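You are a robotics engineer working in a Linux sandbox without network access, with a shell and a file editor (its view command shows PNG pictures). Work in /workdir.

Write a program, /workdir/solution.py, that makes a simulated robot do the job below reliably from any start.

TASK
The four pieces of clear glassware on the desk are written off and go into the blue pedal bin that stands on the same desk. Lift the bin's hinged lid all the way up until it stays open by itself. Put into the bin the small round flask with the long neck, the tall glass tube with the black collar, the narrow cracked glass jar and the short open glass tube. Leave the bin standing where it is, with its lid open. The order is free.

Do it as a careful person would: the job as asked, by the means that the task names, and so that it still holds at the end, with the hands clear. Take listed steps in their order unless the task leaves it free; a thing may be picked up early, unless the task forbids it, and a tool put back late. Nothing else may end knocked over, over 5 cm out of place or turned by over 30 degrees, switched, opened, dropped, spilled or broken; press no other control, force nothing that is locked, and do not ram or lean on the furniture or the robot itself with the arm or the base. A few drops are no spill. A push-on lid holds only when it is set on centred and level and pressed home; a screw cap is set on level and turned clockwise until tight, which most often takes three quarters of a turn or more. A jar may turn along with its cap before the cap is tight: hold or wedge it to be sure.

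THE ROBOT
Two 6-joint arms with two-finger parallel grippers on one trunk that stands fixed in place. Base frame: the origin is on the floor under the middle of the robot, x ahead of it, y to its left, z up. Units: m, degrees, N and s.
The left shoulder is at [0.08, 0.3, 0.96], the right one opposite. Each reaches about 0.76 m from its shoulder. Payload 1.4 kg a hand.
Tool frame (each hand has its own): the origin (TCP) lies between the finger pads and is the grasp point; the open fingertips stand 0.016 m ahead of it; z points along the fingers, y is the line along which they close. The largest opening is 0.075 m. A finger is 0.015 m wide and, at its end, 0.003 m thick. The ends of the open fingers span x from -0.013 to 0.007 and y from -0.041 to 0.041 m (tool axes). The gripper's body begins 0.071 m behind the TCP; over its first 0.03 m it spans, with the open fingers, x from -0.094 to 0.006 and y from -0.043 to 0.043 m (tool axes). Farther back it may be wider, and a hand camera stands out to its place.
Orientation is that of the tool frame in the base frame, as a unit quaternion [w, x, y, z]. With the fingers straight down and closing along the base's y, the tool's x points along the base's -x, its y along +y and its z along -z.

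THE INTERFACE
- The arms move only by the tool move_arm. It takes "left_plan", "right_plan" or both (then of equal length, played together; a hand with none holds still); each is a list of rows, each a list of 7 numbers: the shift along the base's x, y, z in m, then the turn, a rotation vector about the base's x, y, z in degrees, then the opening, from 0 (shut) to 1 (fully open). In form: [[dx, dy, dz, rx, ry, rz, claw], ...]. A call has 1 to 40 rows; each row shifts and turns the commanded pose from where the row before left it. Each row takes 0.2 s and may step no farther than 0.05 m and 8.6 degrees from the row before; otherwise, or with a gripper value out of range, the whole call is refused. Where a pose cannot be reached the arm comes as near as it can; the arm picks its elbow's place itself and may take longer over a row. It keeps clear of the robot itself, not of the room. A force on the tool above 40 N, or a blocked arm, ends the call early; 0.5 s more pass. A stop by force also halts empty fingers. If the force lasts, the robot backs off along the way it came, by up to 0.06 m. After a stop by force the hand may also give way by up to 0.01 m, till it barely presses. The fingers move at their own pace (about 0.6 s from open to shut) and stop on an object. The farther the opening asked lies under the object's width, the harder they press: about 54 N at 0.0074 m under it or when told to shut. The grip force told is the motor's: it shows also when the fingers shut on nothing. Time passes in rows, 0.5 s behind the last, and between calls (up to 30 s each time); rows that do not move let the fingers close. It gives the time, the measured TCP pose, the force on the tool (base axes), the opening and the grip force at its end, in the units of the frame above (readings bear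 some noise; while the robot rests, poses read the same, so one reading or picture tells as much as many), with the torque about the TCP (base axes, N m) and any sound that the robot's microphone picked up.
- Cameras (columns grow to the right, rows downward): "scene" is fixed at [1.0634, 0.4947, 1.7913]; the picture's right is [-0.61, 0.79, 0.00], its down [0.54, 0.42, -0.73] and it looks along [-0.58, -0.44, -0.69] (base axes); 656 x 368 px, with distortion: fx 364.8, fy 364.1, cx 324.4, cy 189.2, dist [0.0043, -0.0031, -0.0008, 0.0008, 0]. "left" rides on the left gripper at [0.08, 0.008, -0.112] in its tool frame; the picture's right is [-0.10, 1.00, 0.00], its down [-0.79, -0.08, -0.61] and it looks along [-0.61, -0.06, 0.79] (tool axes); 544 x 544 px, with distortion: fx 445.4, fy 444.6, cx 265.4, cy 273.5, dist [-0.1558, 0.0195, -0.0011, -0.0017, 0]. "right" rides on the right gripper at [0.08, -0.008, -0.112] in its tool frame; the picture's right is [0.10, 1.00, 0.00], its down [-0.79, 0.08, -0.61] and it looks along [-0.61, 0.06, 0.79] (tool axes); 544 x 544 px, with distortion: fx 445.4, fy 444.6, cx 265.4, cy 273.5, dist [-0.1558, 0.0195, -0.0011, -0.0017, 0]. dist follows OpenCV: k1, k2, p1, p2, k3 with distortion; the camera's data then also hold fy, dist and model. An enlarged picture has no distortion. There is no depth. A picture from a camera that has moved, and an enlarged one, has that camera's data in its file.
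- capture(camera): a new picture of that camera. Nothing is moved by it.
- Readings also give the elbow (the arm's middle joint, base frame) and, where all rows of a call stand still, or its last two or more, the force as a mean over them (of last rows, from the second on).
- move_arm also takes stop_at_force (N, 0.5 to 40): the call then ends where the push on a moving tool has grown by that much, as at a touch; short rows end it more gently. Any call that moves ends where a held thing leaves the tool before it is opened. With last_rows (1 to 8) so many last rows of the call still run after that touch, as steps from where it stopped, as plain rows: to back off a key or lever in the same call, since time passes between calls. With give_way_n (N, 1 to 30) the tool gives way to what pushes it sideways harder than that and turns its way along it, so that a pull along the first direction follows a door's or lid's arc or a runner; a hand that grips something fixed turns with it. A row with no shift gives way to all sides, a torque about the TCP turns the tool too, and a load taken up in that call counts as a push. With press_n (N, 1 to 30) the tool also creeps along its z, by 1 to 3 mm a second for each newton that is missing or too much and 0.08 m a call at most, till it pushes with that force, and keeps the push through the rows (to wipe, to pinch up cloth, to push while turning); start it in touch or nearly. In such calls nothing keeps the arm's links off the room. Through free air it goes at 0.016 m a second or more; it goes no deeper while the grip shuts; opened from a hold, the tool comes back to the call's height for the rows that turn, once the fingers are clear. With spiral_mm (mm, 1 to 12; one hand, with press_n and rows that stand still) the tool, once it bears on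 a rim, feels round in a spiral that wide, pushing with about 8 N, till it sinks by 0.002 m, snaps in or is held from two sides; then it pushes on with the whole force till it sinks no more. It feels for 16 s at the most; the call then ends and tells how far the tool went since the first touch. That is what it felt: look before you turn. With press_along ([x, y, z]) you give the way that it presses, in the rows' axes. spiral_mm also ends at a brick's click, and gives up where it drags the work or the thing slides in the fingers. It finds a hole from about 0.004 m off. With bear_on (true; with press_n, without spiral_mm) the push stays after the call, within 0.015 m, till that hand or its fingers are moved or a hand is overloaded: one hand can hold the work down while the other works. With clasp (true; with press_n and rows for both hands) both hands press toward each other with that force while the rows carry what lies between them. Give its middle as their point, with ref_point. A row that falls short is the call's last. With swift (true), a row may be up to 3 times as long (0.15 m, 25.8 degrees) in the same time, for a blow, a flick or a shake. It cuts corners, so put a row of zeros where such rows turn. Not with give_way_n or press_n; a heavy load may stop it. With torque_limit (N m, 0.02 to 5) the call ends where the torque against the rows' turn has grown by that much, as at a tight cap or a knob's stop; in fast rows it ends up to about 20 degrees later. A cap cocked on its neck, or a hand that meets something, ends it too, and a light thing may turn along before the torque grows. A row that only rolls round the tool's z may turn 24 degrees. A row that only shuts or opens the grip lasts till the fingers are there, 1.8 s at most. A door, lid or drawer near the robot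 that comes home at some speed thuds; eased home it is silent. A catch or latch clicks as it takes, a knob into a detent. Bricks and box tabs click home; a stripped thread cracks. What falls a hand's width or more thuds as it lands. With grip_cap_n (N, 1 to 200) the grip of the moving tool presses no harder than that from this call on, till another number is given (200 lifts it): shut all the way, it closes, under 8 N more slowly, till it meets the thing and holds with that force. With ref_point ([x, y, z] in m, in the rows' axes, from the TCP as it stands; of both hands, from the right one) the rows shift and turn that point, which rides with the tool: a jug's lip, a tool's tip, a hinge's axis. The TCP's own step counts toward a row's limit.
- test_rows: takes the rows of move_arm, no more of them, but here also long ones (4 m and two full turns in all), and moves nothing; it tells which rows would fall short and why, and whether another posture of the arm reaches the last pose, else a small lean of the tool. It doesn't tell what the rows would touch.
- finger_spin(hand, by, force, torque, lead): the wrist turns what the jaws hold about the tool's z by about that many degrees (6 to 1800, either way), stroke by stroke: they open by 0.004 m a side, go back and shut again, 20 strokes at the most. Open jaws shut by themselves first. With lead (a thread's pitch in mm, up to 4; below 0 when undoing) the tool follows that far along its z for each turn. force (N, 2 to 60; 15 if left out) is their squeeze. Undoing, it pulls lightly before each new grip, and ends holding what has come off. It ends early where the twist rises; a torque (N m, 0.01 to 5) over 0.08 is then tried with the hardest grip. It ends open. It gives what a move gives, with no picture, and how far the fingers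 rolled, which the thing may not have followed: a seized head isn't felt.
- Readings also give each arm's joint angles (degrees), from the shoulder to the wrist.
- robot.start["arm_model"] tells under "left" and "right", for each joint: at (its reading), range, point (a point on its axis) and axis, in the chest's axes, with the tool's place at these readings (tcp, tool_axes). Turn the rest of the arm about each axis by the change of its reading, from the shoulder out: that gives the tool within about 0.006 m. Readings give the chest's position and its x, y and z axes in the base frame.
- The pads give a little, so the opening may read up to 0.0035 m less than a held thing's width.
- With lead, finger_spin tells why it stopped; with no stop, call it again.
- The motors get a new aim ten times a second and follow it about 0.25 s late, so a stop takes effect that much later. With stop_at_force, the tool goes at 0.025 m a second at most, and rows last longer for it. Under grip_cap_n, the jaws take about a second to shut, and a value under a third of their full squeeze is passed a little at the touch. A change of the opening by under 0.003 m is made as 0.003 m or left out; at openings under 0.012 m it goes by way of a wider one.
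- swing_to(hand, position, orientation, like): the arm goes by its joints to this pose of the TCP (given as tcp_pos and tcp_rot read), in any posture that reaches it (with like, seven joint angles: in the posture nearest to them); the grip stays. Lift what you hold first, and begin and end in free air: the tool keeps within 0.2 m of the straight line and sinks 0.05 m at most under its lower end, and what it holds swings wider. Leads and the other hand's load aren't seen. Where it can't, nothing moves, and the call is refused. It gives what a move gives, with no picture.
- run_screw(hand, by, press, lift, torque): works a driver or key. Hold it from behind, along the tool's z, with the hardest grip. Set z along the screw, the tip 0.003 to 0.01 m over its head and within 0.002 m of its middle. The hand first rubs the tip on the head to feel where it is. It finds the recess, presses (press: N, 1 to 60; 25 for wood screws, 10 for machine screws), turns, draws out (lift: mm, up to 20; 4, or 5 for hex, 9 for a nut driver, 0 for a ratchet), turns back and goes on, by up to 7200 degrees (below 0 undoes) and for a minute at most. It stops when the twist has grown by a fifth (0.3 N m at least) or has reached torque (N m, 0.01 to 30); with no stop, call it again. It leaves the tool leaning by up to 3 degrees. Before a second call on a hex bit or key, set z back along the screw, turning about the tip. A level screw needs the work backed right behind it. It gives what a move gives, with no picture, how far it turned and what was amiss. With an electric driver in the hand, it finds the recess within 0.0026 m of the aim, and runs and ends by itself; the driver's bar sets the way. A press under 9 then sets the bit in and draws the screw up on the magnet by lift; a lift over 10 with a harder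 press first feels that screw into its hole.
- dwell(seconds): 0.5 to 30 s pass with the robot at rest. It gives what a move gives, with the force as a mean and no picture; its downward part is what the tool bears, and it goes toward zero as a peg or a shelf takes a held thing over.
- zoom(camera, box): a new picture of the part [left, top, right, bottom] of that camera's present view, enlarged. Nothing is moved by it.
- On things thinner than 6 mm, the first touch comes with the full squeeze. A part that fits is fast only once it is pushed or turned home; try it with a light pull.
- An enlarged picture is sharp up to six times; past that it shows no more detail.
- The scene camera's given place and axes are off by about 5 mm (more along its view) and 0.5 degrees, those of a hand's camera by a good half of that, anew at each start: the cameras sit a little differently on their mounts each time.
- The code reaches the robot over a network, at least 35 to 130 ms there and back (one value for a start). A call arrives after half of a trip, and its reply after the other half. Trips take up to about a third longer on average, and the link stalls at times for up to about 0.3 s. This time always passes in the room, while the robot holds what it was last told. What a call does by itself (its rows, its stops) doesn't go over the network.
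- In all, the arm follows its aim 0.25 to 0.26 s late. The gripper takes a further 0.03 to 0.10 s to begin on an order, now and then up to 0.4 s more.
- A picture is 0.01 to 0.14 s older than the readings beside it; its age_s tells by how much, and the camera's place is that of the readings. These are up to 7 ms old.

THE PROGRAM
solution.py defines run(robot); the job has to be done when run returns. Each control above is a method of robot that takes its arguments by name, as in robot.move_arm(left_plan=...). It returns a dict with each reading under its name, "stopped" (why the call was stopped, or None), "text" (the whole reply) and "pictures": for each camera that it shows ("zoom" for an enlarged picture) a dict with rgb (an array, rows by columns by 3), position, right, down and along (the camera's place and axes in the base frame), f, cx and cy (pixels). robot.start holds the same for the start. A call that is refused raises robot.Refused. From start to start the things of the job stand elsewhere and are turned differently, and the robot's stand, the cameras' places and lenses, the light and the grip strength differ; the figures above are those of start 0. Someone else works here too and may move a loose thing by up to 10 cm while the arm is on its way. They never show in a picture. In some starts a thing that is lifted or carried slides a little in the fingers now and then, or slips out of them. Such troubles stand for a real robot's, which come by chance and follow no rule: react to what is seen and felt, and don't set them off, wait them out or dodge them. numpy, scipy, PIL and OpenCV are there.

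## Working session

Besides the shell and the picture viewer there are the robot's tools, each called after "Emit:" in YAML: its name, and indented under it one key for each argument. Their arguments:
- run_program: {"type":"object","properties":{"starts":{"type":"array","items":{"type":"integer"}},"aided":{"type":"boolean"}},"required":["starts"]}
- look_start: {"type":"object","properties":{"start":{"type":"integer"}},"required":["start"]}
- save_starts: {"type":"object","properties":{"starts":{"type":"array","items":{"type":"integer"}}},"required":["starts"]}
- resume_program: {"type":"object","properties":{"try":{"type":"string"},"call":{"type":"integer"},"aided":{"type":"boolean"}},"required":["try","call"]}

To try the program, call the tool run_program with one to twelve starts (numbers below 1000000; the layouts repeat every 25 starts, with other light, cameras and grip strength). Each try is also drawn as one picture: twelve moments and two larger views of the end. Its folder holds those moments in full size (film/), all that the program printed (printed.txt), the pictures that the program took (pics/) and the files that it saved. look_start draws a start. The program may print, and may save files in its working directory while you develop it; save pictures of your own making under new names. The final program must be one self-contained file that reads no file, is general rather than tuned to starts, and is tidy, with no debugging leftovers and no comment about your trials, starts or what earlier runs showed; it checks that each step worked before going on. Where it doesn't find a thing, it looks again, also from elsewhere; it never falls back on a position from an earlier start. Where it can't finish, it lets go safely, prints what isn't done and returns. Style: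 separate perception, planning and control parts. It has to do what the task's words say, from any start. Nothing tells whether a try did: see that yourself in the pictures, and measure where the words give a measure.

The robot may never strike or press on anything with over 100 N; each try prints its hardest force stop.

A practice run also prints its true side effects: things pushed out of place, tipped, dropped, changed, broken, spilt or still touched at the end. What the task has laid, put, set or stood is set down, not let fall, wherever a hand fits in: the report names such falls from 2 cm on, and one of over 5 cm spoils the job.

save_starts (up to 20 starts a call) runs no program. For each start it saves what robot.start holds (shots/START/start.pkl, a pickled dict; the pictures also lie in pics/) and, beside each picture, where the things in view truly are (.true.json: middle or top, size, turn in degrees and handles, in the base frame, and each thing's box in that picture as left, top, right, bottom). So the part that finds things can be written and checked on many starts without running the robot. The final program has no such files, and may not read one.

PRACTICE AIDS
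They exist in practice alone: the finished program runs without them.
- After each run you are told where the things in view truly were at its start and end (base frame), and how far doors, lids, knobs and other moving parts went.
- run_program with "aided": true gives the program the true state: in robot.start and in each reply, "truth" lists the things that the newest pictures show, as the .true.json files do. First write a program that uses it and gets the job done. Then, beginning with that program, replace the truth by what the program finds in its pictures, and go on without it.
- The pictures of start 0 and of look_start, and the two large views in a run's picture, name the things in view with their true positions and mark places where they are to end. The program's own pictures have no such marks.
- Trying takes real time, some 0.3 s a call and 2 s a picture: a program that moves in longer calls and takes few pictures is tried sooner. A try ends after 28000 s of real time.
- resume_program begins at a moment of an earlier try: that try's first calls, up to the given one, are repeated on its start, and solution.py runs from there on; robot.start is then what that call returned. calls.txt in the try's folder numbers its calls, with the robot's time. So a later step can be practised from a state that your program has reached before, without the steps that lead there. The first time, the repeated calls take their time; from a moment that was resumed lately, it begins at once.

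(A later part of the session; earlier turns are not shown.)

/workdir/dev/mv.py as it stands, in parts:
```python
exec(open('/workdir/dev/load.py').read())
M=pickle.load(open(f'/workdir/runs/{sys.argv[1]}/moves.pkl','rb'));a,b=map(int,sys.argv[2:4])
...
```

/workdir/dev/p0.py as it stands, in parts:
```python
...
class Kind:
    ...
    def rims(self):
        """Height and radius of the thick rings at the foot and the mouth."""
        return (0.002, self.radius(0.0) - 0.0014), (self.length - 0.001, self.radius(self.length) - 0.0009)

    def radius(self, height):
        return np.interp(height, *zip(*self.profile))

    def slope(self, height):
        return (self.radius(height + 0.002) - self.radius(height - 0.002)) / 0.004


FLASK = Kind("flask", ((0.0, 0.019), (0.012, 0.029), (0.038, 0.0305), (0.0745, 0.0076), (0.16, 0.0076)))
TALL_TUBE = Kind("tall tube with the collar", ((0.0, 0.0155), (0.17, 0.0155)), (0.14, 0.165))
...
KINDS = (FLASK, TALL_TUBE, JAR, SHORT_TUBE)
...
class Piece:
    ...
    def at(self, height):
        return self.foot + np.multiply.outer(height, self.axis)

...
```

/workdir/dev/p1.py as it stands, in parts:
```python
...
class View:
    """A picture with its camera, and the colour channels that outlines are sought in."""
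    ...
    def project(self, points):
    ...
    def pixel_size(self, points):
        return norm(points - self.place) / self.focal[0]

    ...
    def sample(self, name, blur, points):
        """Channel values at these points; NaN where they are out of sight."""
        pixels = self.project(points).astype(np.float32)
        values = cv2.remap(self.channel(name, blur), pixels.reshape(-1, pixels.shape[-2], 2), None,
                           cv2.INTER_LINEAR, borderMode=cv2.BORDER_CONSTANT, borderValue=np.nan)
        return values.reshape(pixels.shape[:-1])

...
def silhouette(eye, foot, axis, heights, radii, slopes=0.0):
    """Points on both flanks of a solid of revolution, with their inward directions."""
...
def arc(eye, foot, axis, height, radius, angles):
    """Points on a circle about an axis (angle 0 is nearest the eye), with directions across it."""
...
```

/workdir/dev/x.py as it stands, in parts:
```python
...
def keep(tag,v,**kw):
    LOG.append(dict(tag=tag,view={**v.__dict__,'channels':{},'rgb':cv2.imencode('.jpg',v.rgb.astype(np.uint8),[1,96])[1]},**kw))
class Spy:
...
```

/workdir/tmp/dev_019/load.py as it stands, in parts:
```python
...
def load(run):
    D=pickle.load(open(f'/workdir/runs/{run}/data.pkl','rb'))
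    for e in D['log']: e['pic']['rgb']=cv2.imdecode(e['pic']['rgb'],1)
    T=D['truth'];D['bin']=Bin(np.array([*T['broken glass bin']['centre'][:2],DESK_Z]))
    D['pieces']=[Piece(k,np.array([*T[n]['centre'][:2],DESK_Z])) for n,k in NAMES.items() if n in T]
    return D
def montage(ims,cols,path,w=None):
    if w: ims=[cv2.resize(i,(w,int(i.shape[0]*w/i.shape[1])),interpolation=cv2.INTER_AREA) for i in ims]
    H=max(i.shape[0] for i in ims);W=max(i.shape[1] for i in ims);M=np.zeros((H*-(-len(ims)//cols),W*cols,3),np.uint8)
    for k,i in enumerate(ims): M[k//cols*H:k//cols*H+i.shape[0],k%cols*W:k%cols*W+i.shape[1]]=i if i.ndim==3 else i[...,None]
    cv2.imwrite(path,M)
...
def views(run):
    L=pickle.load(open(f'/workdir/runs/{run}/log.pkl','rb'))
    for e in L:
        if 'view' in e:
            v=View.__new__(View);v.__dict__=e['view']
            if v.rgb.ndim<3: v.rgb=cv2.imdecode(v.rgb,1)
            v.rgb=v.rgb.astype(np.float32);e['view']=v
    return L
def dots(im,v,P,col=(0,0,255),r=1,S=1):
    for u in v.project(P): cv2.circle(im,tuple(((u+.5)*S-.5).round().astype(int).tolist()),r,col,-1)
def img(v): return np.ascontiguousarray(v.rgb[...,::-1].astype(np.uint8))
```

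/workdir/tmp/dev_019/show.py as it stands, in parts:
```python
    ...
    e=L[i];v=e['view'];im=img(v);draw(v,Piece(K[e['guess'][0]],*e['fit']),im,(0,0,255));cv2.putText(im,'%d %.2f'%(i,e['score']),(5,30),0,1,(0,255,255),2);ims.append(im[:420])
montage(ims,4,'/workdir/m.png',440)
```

```bash
cd /workdir && grep -H "LOW" runs/019*/printed.txt runs/020*/printed.txt | grep gap | sed 's/runs\///; s/.printed.txt://; s/glass.*bed [0-9]*//; s/F \[.*tilt/tilt/' | cut -c1-190; grep -v "slide err\|watch\|   bin " runs/020_start60/printed.txt | cut -c1-170 | head -24
```

```text
019_start0   LOW short h 18 plan 14 miss [6, -2, 15] gap [62 43 61] [7, 7, 9] q [-18.  60.  41.  68.   9. 113.] tilt 15
019_start0   LOW crack h 16 plan 11 miss [7, -2, 15] gap [62 61 23] [7, 8, 10] q [-15.  60.  41.  52.  25.  51.] tilt 15
019_start0   LOW flask h 125 plan 8 miss [11, -1, 19] gap [52 43 51] [16, 21, 24] q [-14.  52.  35.  52.  32.  54.] tilt 32
019_start0   LOW flask h 125 plan 8 miss [9, 0, 20] gap [52 43 51] [16, 19, 24] q [-14.  52.  34.  53.  33.  55.] tilt 32
019_start0   LOW flask h 127 plan 5 miss [11, -3, 24] gap [52 51  2] [15, 21, 22] q [-15.  51.  35.  50.  29.  50.] tilt 29
019_start0   LOW flask h 126 plan 4 miss [10, -1, 23] gap [52 45 43] [16, 20, 22] q [-15.  52.  33.  51.  28.  50.] tilt 28
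019_start0   LOW flask h 3 plan 2 miss [7, -1, 12] gap [62 61 23] [12, 14, 14] q [-15.  59.  42.  46.  23.  39.] tilt 29
019_start0   LOW tall  h -2 plan 4 miss [5, 3, 9] gap [38 43 37] [-176, -170, -169] q [ 21.  25. 116. -22.   1.   0.] tilt 2
019_start0   LOW tall  h 0 plan 1 miss [2, -1, 13] gap [43 62 61] [12, 12, 14] q [-15.  60.  39.  48. -19. -30.] tilt 4
019_start10   LOW crack h 60 plan 50 miss [1, -1, 15] gap [55 43 54] [-5, -1, 2] q [-23.  66.  26.  39. -23. -31.] tilt 13
019_start10   LOW short h 68 plan 58 miss [3, 4, 11] gap [55 43 54] [-6, -5, 2] q [-24.  67.  24.  42.  24.  34.] tilt 14
019_start10   LOW flask h -2 plan 4 miss [-1, 0, -2] gap [43 42 38] [-169, -152, -146] q [11. 33. 93. 24. -0.  0.] tilt 0
019_start10   LOW flask h 35 plan 31 miss [1, -1, 14] gap [55 54 43] [-5, 3, 4] q [-23.  65.  28.  36. -23. -31.] tilt 11
019_start10   LOW tall  h 0 plan 4 miss [5, 0, 11] gap [38 37 43] [-183, -174, -171] q [ 12.  24. 130. -40.   1.   1.] tilt 2
019_start10   LOW tall  h 26 plan 23 miss [0, -1, 12] gap [55 54 43] [-3, 4, 5] q [-24.  65.  29.  34.  22.  26.] tilt 10
020_start53   LOW tall  h 12 plan 14 miss [0, 0, 0] gap [63 43 64] [6, 7, 8] site [-2, 14]  q [32. 68. 22. 51. 35. 50.] tilt 25
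020_start53   LOW crack h 270 plan 28 miss [-35, -15, 95] gap [31 22 29] [16, 16, 28] site [53, -30]  q [-30.  45.  26.  50. -22. -44.] tilt 29
020_start54   LOW short h 29 plan 27 miss [2, -1, 11] gap [43 23 63] [3, 3, 5] site [39, -40]  q [-26.  62.  34.  58.  22.  80.] tilt 22
020_start54   LOW crack h 2 plan 6 miss [3, -1, 10] gap [62 61 63] [4, 6, 7] site [60, 12]  q [ -25.   60.   40.   66.  -15. -114.] tilt 18
020_start54   LOW flask h 8 plan 10 miss [4, -3, 13] gap [62 63 23] [4, 6, 8] site [-41, -39]  q [-26.  58.  43.  55.  40.  50.] tilt 17
020_start54   LOW tall  h 35 plan -8 miss [-6, 7, 28] gap [44 43 45] [-9, 0, 2] site [65, 89]  q [ 33.  63.  19.  70.  -0. 113.] tilt 32
020_start60   LOW crack h 51 plan 50 miss [0, 0, 11] gap [55 43 54] [2, 2, 5] site [64, 16]  q [-22.  67.  24.  43. -24. -39.] tilt 14
020_start60   LOW short h 125 plan 68 miss [10, -1, 28] gap [44 45 46] [1, 4, 7] site [96, 11]  q [-23.  69.  13.  42. -26. -36.] tilt 20
020_start60   LOW short h 131 plan 68 miss [4, -1, 14] gap [44 45 46] [6, 9, 11] site [90, 17]  q [-23.  66.  18.  41. -28. -35.] tilt 19
020_start60   LOW short h 128 plan 63 miss [6, -1, 13] gap [44 45 46] [9, 11, 13] site [88, 7]  q [-23.  65.  20.  37. -26. -32.] tilt 16
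020_start60   LOW short h 126 plan 61 miss [4, -1, 14] gap [44 45 46] [14, 15, 17] site [81, 19]  q [-24.  66.  19.  39. -29. -31.] tilt 14
020_start60   LOW short h 125 plan 58 miss [4, 1, 13] gap [44 45 22] [14, 15, 16] site [82, 8]  q [-24.  67.  16.  42. -27. -35.] tilt 15
020_start60   LOW short h 277 plan 55 miss [-71, -32, 100] gap [43 31 22] [10, 30, 34] site [2, -54]  q [-25.  57.   1.  61. -14. -41.] tilt 29
020_start60   LOW short h 69 plan 56 miss [12, 9, 13] gap [22 31 55] [-6, 0, 5] site [63, 15]  q [-22.  78.   2.  54. -26. -44.] tilt 18
020_start61   LOW flask h 9 plan 4 miss [2, 1, 10] gap [43 23 62] [8, 11, 13] site [43, -14]  q [15. 59. 39. 61. 26. 73.] tilt 14
020_start61   LOW tall  h 2 plan 2 miss [0, 0, 11] gap [43 22 62] [11, 12, 12] site [20, 50]  q [ 15.  59.  41.  57. -32. -61.] tilt 6
020_start61   LOW short h 24 plan 13 miss [7, 0, 11] gap [43 23 30] [3, 4, 6] site [17, 7]  q [14. 63. 32. 76. 15. 93.] tilt 20
020_start61   LOW crack h 1 plan 9 miss [5, -1, 12] gap [62 61 63] [0, 2, 6] site [-15, 62]  q [ 15.  59.  44.  54. -35. -48.] tilt 5
   found [('cr', 0.51), ('fl', 0.51), ('ta', 0.5), ('sh', 0.44), ('sh', 0.44), ('sh', 0.28)] missing []
LID right call 22 T 43
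   shut 0.0 31.5
ROUTE tall tube with the collar right 60.0 0.032 [ 0.585 -0.196  0.73 ] call 37 T 85
   fit#1 tall  sc 0.53 moved [4, 14, -2] tilt 1.4 err 
   fit#2 tall  sc 0.40 moved [-3, -6, 0] tilt 0.7 err 
   fit#3 tall  sc 0.31 moved [-1, -3, 3] tilt 0.2 err 
   fit#4 tall  sc 0.25 moved [3, -3, 3] tilt 0.8 err 
   fit#5 tall  sc 0.32 moved [-4, 0, 0] tilt 0.6 err 
   fit#6 tall  sc 0.28 moved [6, -2, 3] tilt 0.6 err 
   fit#7 tall  sc 0.22 moved [-14, 3, 5] tilt 0.4 err 
   shut 0.0 26.3
Trouble: the fingers missed the tall tube with the collar
ROUTE tall tube with the collar right 45.0 0.032 [ 0.585 -0.196  0.73 ] call 58 T 121
   fit#9 tall  sc -0.02 moved [-1, 11, 1] tilt 0.4 err 
   found [] missing ['ta']
   found [('ta', 0.43), ('ta', 0.3), ('ta', 0.24), ('ta', 0.2)] missing []
Trouble: the tall tube with the collar is not where it was
ROUTE cracked jar left 45.0 0.007 None call 63 T 131
   peek#11 75 0
   fit#12 crack sc 0.55 moved [4, 10, -5] tilt 0.1 err 
   fit#13 crack sc 0.54 moved [1, 1, 1] tilt 0.1 err 
   fit#14 crack sc 0.53 moved [0, 0, 0] tilt 0.2 err 
   fit#15 crack sc 0.47 moved [-3, -3, 0] tilt 0.6 err 
```

```bash
cd /workdir && cat > dev/t.py <<'E'
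exec(open('/workdir/dev/load.py').read())
K={k.name:k for k in KINDS}
def tile(L,k,r):
    e=L[k];v=e['view'];kind=K[e['guess'][0]];im=img(v).copy()
    for (f,a),col in ((e['guess'][1:],(255,0,0)),(e['fit'],(0,0,255))):
        for rim in kind.rims: dots(im,v,arc(v.place,f,a,*rim,np.linspace(0,6.28,14))[0],col)
    cv2.putText(im,'%s #%d %.2f'%(r,k,e['score']),(70,25),0,.7,(0,0,255),2);return im[:430,60:480]
ims=[]
for r,ks in (('54',(39,40,43,45,49,7,19,31)),('60',(2,3,4,5))):
    L=views('020_start'+r);ims+=[tile(L,k,r) for k in ks if L[k]['tag']=='fit']
montage(ims,4,'/workdir/m.png')
E
OPENBLAS_NUM_THREADS=1 python3 dev/t.py
```

```text
(no output)
```

View /workdir/m.png

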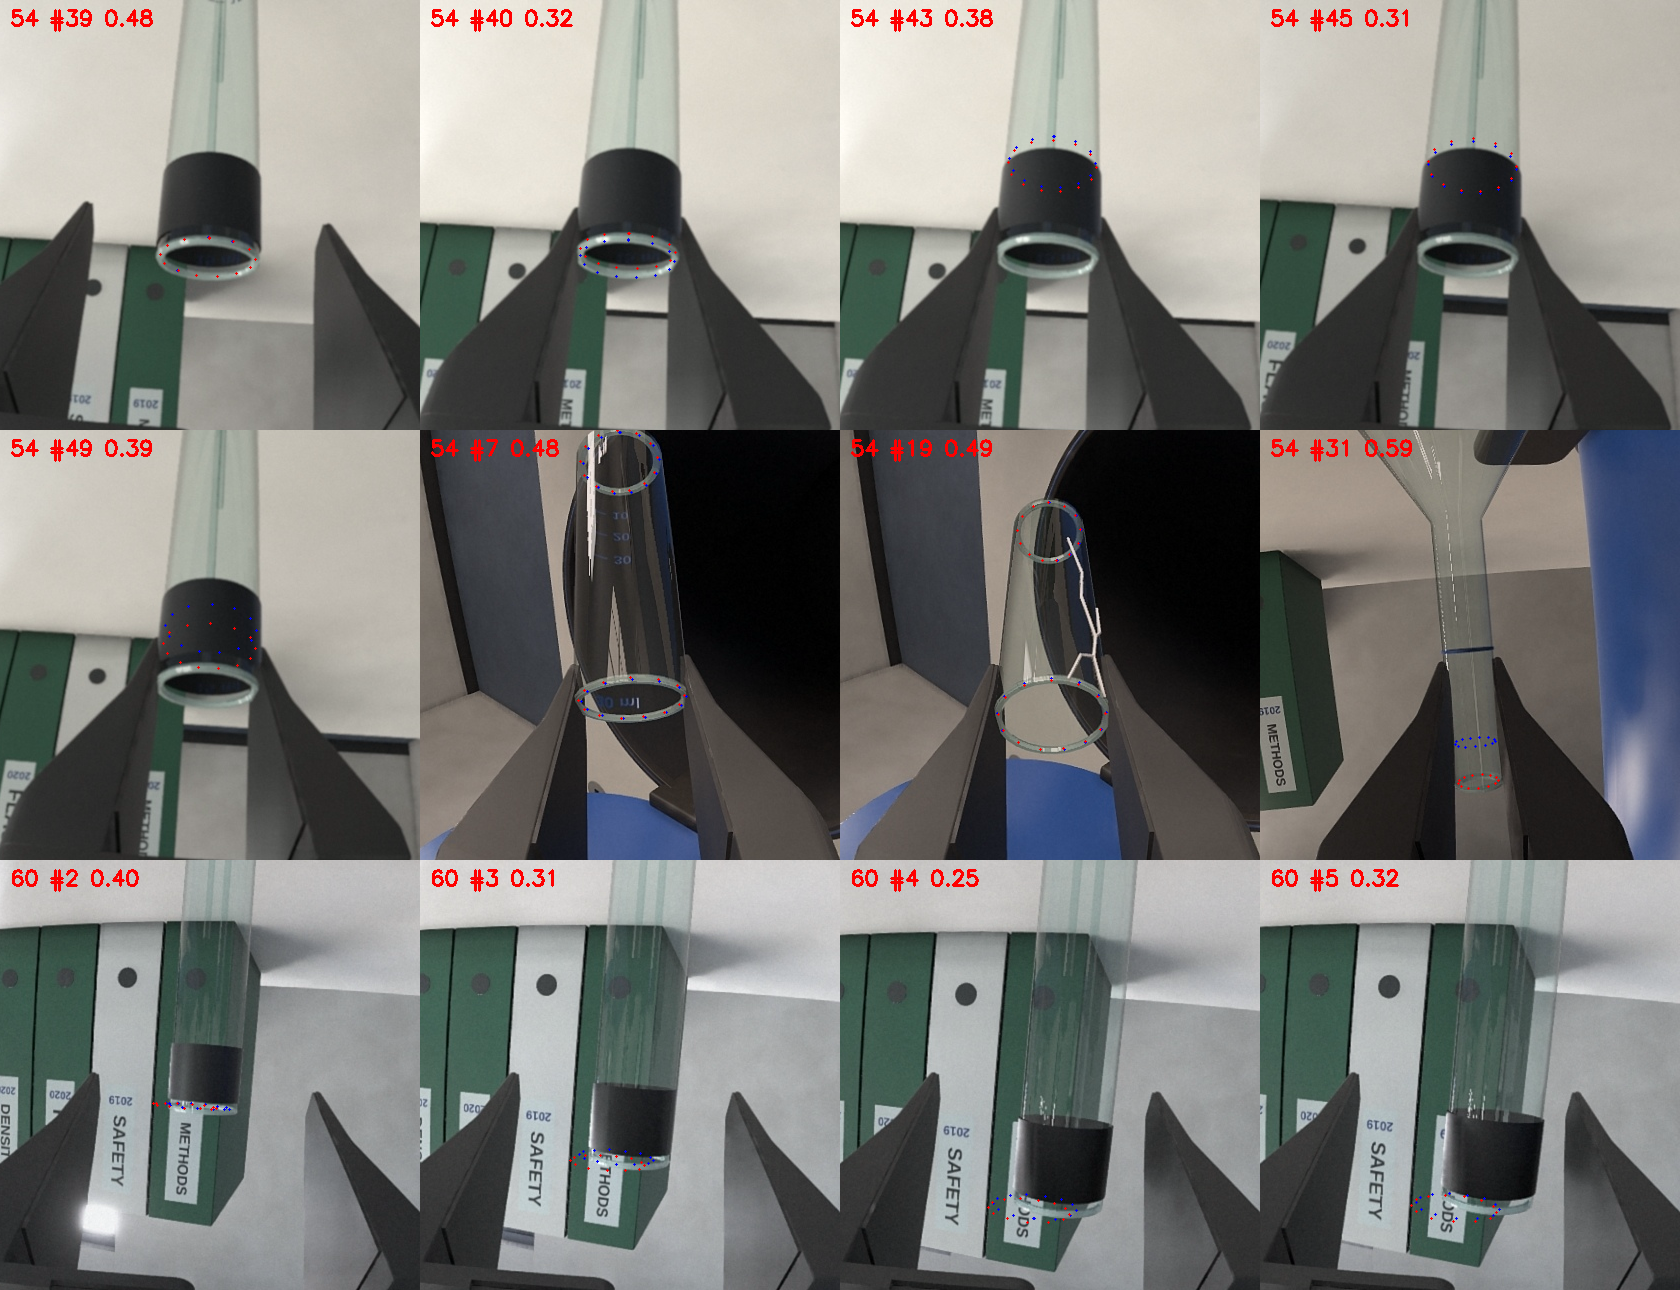

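```bash
cd /workdir && ls runs/*/log.pkl runs/*/data.pkl 2>/dev/null | xargs ls -la | awk '{print $5,$9}'; cat > dev/t.py <<'E'
exec(open('/workdir/dev/load.py').read())
import hashlib,os
K={k.name:k for k in KINDS};D=[]
for p in sorted(glob.glob('/workdir/runs/0[12]*/log.pkl')):
    r=p.split('/')[-2]
    try: L=views(r)
    except Exception as x: print(r,x);continue
    last=None
    for k,e in enumerate(L):
        if e.get('tag')!='fit' or 'fit' not in e: continue
        v=e['view'];key=hashlib.md5(v.rgb.tobytes()).hexdigest()
        if last and last['key']==key:
            if e['score']>last['score']: last.update(fit=e['fit'],score=e['score'])
            continue
        last=dict(run=r,k=k,key=key,view={**v.__dict__,'rgb':v.rgb.astype(np.uint8)},kind=e['guess'][0],guess=e['guess'][1:],fit=e['fit'],score=e['score'],held=bool(v.hidden[:400].sum()==0));D.append(last)
import collections
print(collections.Counter((d['run']) for d in D));print(collections.Counter((d['kind'][:5],d['held']) for d in D))
pickle.dump(D,open('/workdir/tmp/D.pkl','wb'))
E
OPENBLAS_NUM_THREADS=1 python3 dev/t.py; sed -n 1,30p dev/fits.py | cut -c1-220
```

```text
47343892 runs/010_start3/log.pkl
13906609 runs/011_start3/log.pkl
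1451927 runs/014_start3/log.pkl
9552233 runs/015_start0/data.pkl
3228370 runs/015_start0/log.pkl
10407717 runs/015_start1/data.pkl
3228370 runs/015_start1/log.pkl
9846517 runs/015_start2/data.pkl
3228603 runs/015_start2/log.pkl
9722022 runs/015_start4/data.pkl
3228603 runs/015_start4/log.pkl
9256759 runs/015_start5/data.pkl
3228153 runs/015_start5/log.pkl
10984204 runs/015_start6/data.pkl
3228603 runs/015_start6/log.pkl
14211205 runs/016_start3/log.pkl
21389889 runs/017_start0/log.pkl
21012973 runs/019_start0/log.pkl
22900716 runs/019_start10/log.pkl
6201524 runs/020_start53/log.pkl
17698220 runs/020_start54/log.pkl
15735739 runs/020_start60/log.pkl
22209737 runs/020_start61/log.pkl
38477112 runs/022_start54/log.pkl
92344681 runs/023_start54/log.pkl
5 runs/024_start54/log.pkl
Counter({'017_start0': 49, '020_start61': 49, '019_start0': 46, '019_start10': 46, '020_start54': 37, '020_start60': 33, '020_start53': 14})
Counter({('flask', False): 58, ('crack', False): 51, ('tall ', False): 50, ('short', False): 37, ('short', True): 25, ('flask', True): 18, ('tall ', True): 18, ('crack', True): 17})
exec(open('/workdir/dev/load.py').read())
L=views('017_start0');K={k.name:k for k in KINDS};T={FLASK:[.656,-.065,.81],JAR:[.486,.339,.7925],SHORT_TUBE:[.539,.448,.785]}
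mm=lambda v:(np.asarray(v)*1000).round(1).tolist()
for i in (9,10,11,12,16,17,18,19,20,21,25,26,28,30,32,38,42,47,48,49,50,51):
    e=L[i];v=e['view'];g=Piece(K[e['guess'][0]],*e['guess'][1:]);t0=time.time();o=[]
    for _ in range(2):
        p,sc=fit_resting(v,g,(.006,.006,.004),1.2);o.append('%s %.2f t%.1f'%(mm(p.at(p.kind.length)-T[p.kind]-p.kind.length/2*UP),sc,np.degrees(norm(p.axis-UP))))
    print(i,g.kind.name[:5],*o,'%.2fs'%((time.time()-t0)/2))
```

```bash
cd /workdir && cat > dev/ds.py <<'E'
exec(open('/workdir/dev/load.py').read())
K={k.name:k for k in KINDS}
def dataset(path='/workdir/tmp/D.pkl'):
    D=pickle.load(open(path,'rb'))
    for i,d in enumerate(D):
        v=View.__new__(View);v.__dict__={**d['view'],'channels':{}};v.rgb=v.rgb.astype(np.float32);d['v']=v;d['i']=i;d['K']=K[d['kind']];d['p']=Piece(d['K'],*d.get('label',d['fit']))
    return D
def tile(d,ps,text='',S=260):
    v=d['v'];p=ps[0];u=v.project(p.at(np.linspace(0,p.kind.length,8)));u=u[(u[:,1]>-30)&(u[:,1]<440)] if ((u[:,1]>-30)&(u[:,1]<440)).any() else u
    c=(u.min(0)+u.max(0))/2;h=max((u.max(0)-u.min(0)).max()/2+45,70);s=S/(2*h)
    A=np.array([[s,0,S/2-s*c[0]],[0,s,S/2-s*c[1]]]);im=cv2.warpAffine(cv2.GaussianBlur(img(v),(0,0),max(.35/s,.1)),A,(S,S),flags=cv2.INTER_CUBIC)
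    for p,col in zip(ps,((0,0,255),(255,0,0),(0,200,255))):
        k=p.kind;H=np.linspace(.05,.95,9)*k.length
        P=np.vstack([arc(v.place,p.foot,p.axis,*rim,np.linspace(0,6.28,11))[0] for rim in k.rims]+[silhouette(v.place,p.foot,p.axis,H,k.radius(H),k.slope(H))[0]])
        for w in v.project(P)@A[:,:2].T+A[:,2]: cv2.circle(im,tuple(w.round().astype(int).tolist()),1,col,-1)
    cv2.putText(im,'%d %s'%(d['i'],text),(3,14),0,.5,(0,0,255),1);return im
E
cat > dev/t.py <<'E'
exec(open('/workdir/dev/ds.py').read())
D=dataset();lo=sorted([d for d in D if d['score']<.45],key=lambda d:d['i']);print(len(lo))
montage([tile(d,[d['p']],'%s %.2f'%(d['run'][-2:],d['score']),240) for d in lo[:56]],8,'/workdir/m.png')
E
OPENBLAS_NUM_THREADS=1 python3 dev/t.py
```

```text
90
```

View /workdir/m.png

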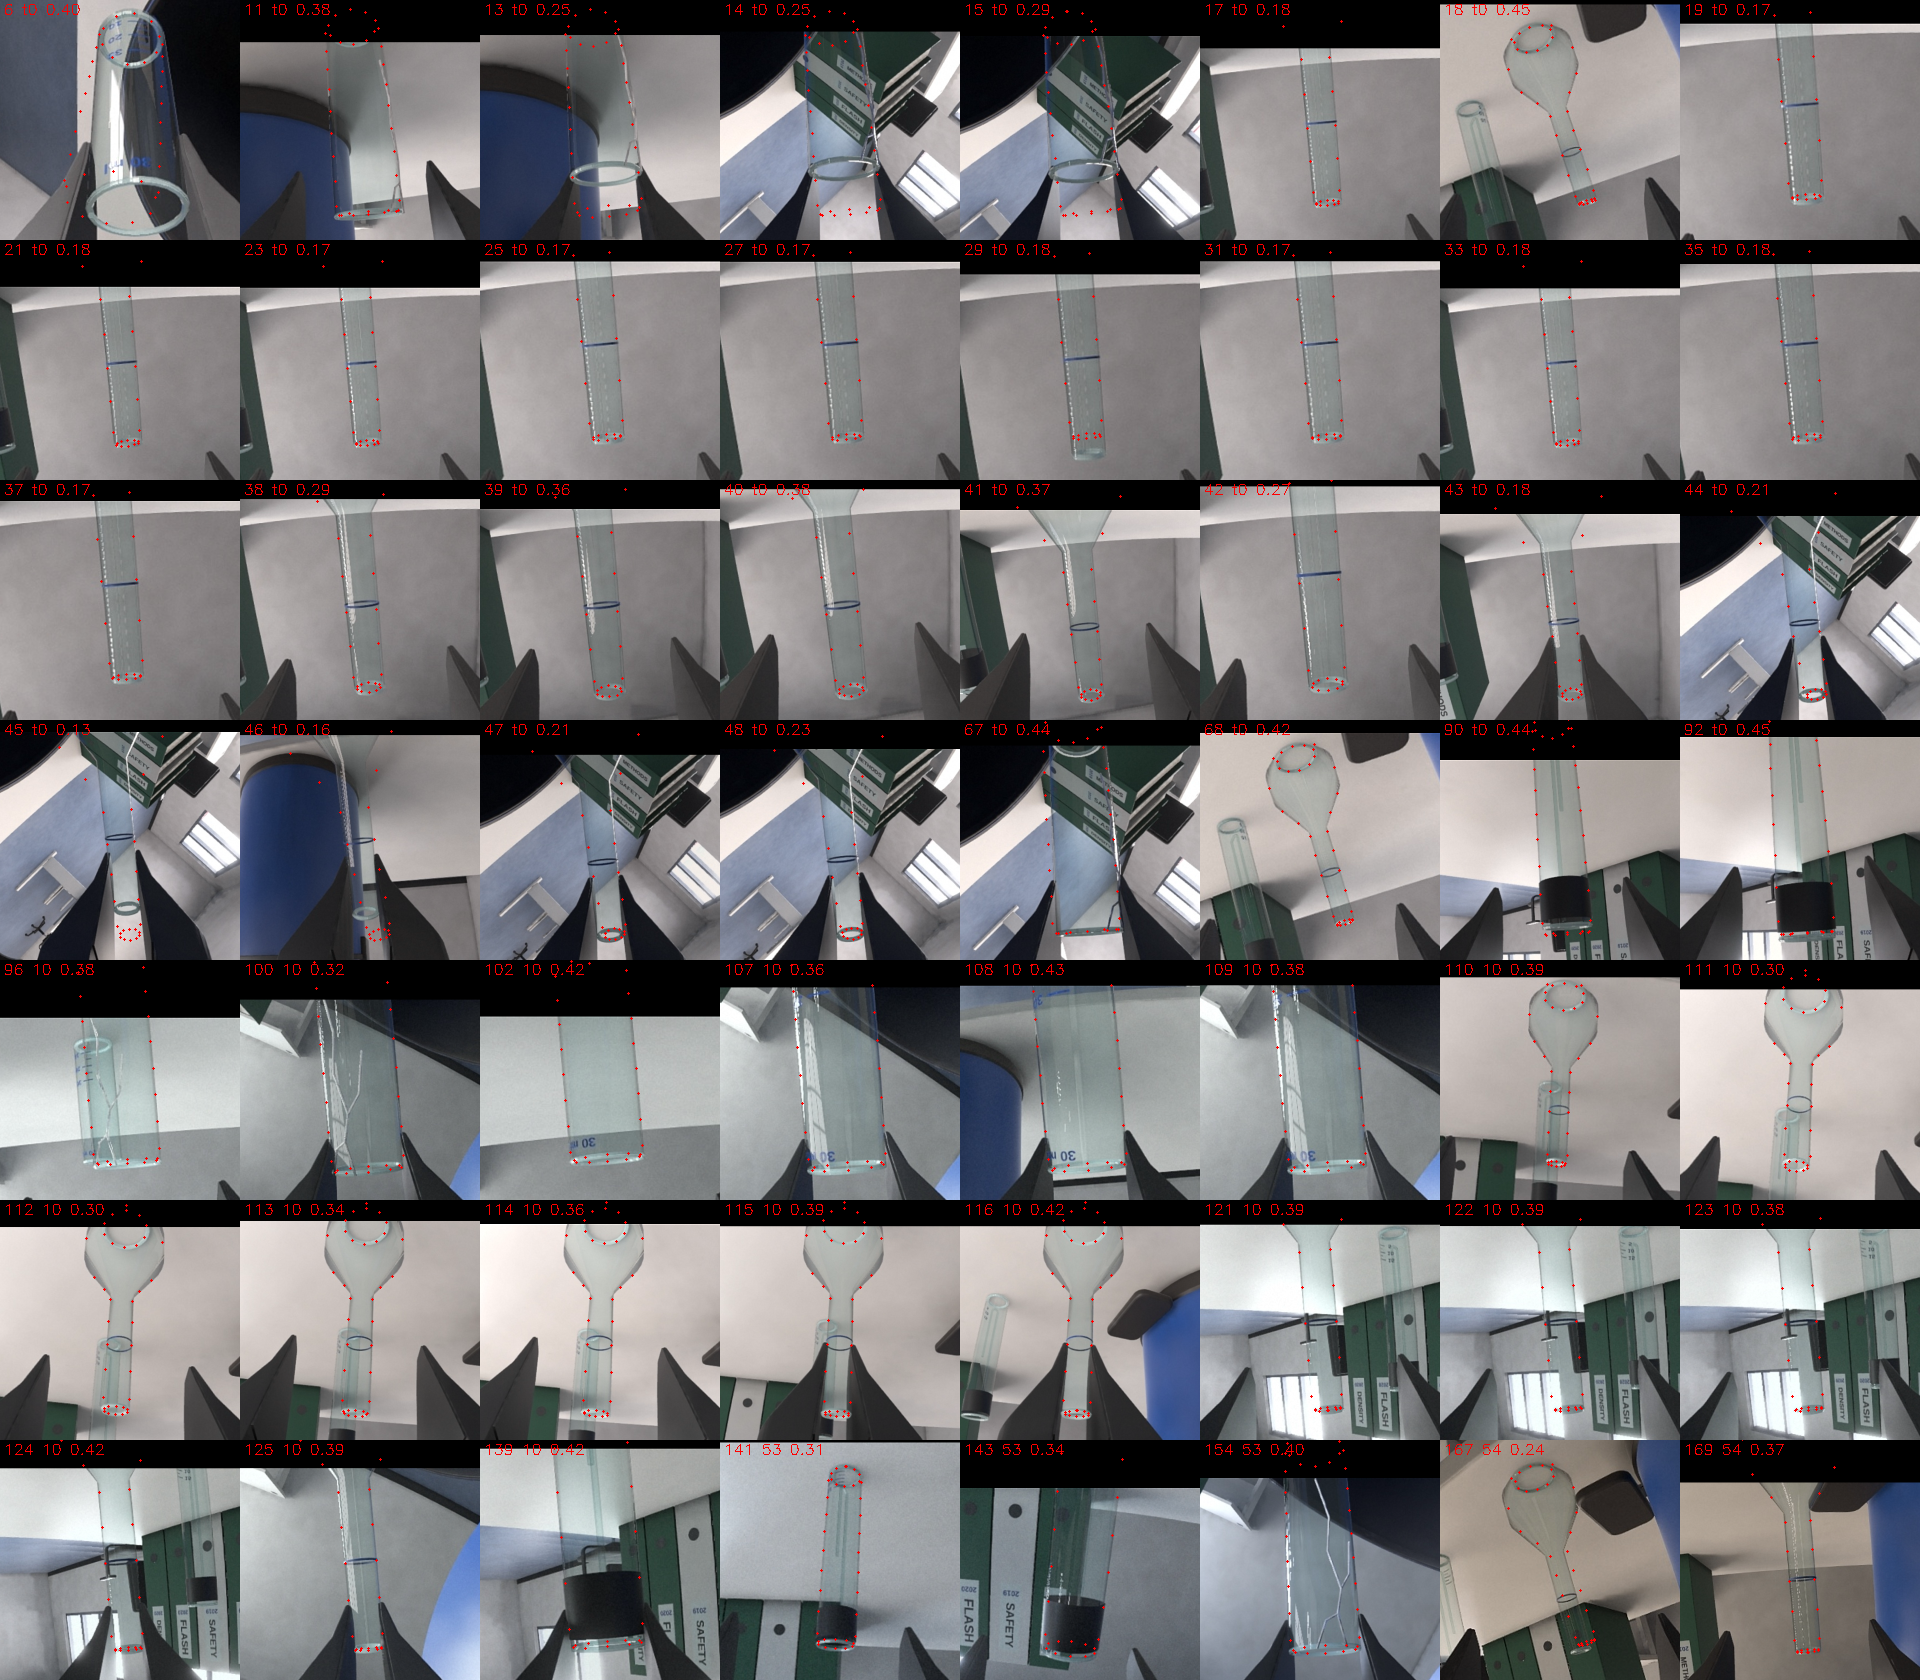

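```bash
cd /workdir && cat > dev/t.py <<'E'
exec(open('/workdir/dev/ds.py').read())
D=dataset()
# unwrapped strips: flank and mouth ring neighbourhoods
def rs(v,P): return cv2.remap(np.where(v.hidden[...,None],0,v.rgb[...,::-1]).astype(np.float32),v.project(P).astype(np.float32),None,cv2.INTER_LINEAR).astype(np.uint8)
good=[d for d in D if d['score']>.47 and d['run'][:3]!='017' and d['v'].pixel_size(d['p'].at(d['K'].length))<.00042]
ims=[]
for d in good[::3][:32]:
    v,p,k=d['v'],d['p'],d['K'];off=np.linspace(-.005,.005,50)[:,None,None]
    P,n=arc(v.place,p.foot,p.axis,*k.rims[1],np.linspace(0,6.28,200));H=np.linspace(.3,1,100)*k.length
    F,m=silhouette(v.place,p.foot,p.axis,H,k.radius(H),k.slope(H))
    im=np.hstack([rs(v,P+off*n),np.zeros((50,4,3),np.uint8),rs(v,F+off*m)]);im[25,::8]=(0,0,255);im=np.pad(im,((0,4),(0,8),(0,0)));cv2.putText(im,str(d['i']),(0,10),0,.35,(0,0,255));ims.append(im)
montage(ims,4,'/workdir/m.png')
# flask mark and collar heights
for kind,name,lo,hi in ((FLASK,'mark',.1,.15),(TALL_TUBE,'collar',.13,.17)):
  for d in [d for d in good if d['K'] is kind][::2]:
    v,p=d['v'],d['p'];H=np.arange(lo,hi,.00025);P=np.array([arc(v.place,p.foot,p.axis,h,kind.radius(h)+.0003,np.linspace(-.7,.7,9))[0] for h in H])
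    s=np.nanmean(v.sample('shade',.8,P),1)
    if name=='mark': r=s[6:-6]-np.maximum(s[:-12],s[12:]);print(name,d['i'],H[6:-6][np.nanargmax(r)].round(4),np.nanmax(r).round(2),end='; ')
    else: g=s[4:]-s[:-4];print(name,d['i'],H[2:-2][[np.nanargmax(g),np.nanargmin(g)]].round(4),np.round([np.nanmax(g),np.nanmin(g)],2),end='; ')
E
OPENBLAS_NUM_THREADS=1 python3 dev/t.py 2>&1 | grep -v Warn
```

```text
mark 70 0.1153 0.36; mark 72 0.1153 0.36; mark 74 0.1158 0.48; mark 76 0.1153 0.41; mark 78 0.1138 0.41; mark 80 0.1143 0.42; mark 119 0.1163 0.69; mark 172 0.115 0.59; mark 226 0.1155 0.29; collar 84 [0.14  0.165] [ 0.58 -0.84]; collar 86 [0.14  0.165] [ 0.73 -1.15]; collar 91 [0.143 0.168] [ 0.79 -0.78]; collar 94 [0.141 0.166] [ 0.85 -1.33]; collar 129 [0.137 0.165] [ 0.59 -1.27]; collar 131 [0.141 0.165] [ 0.58 -1.31]; collar 133 [0.14  0.165] [ 0.87 -1.78]; collar 137 [0.143 0.168] [ 1.11 -0.69]; collar 140 [0.141 0.165] [ 1.07 -1.22]; collar 145 [0.134 0.165] [ 0.36 -1.09]; collar 147 [0.136 0.165] [ 0.58 -1.44]; collar 177 [0.141 0.169] [ 0.85 -0.68]; collar 232 [0.142 0.17 ] [ 0.34 -0.73]; collar 235 [0.143 0.168] [ 0.55 -0.8 ]; 
```

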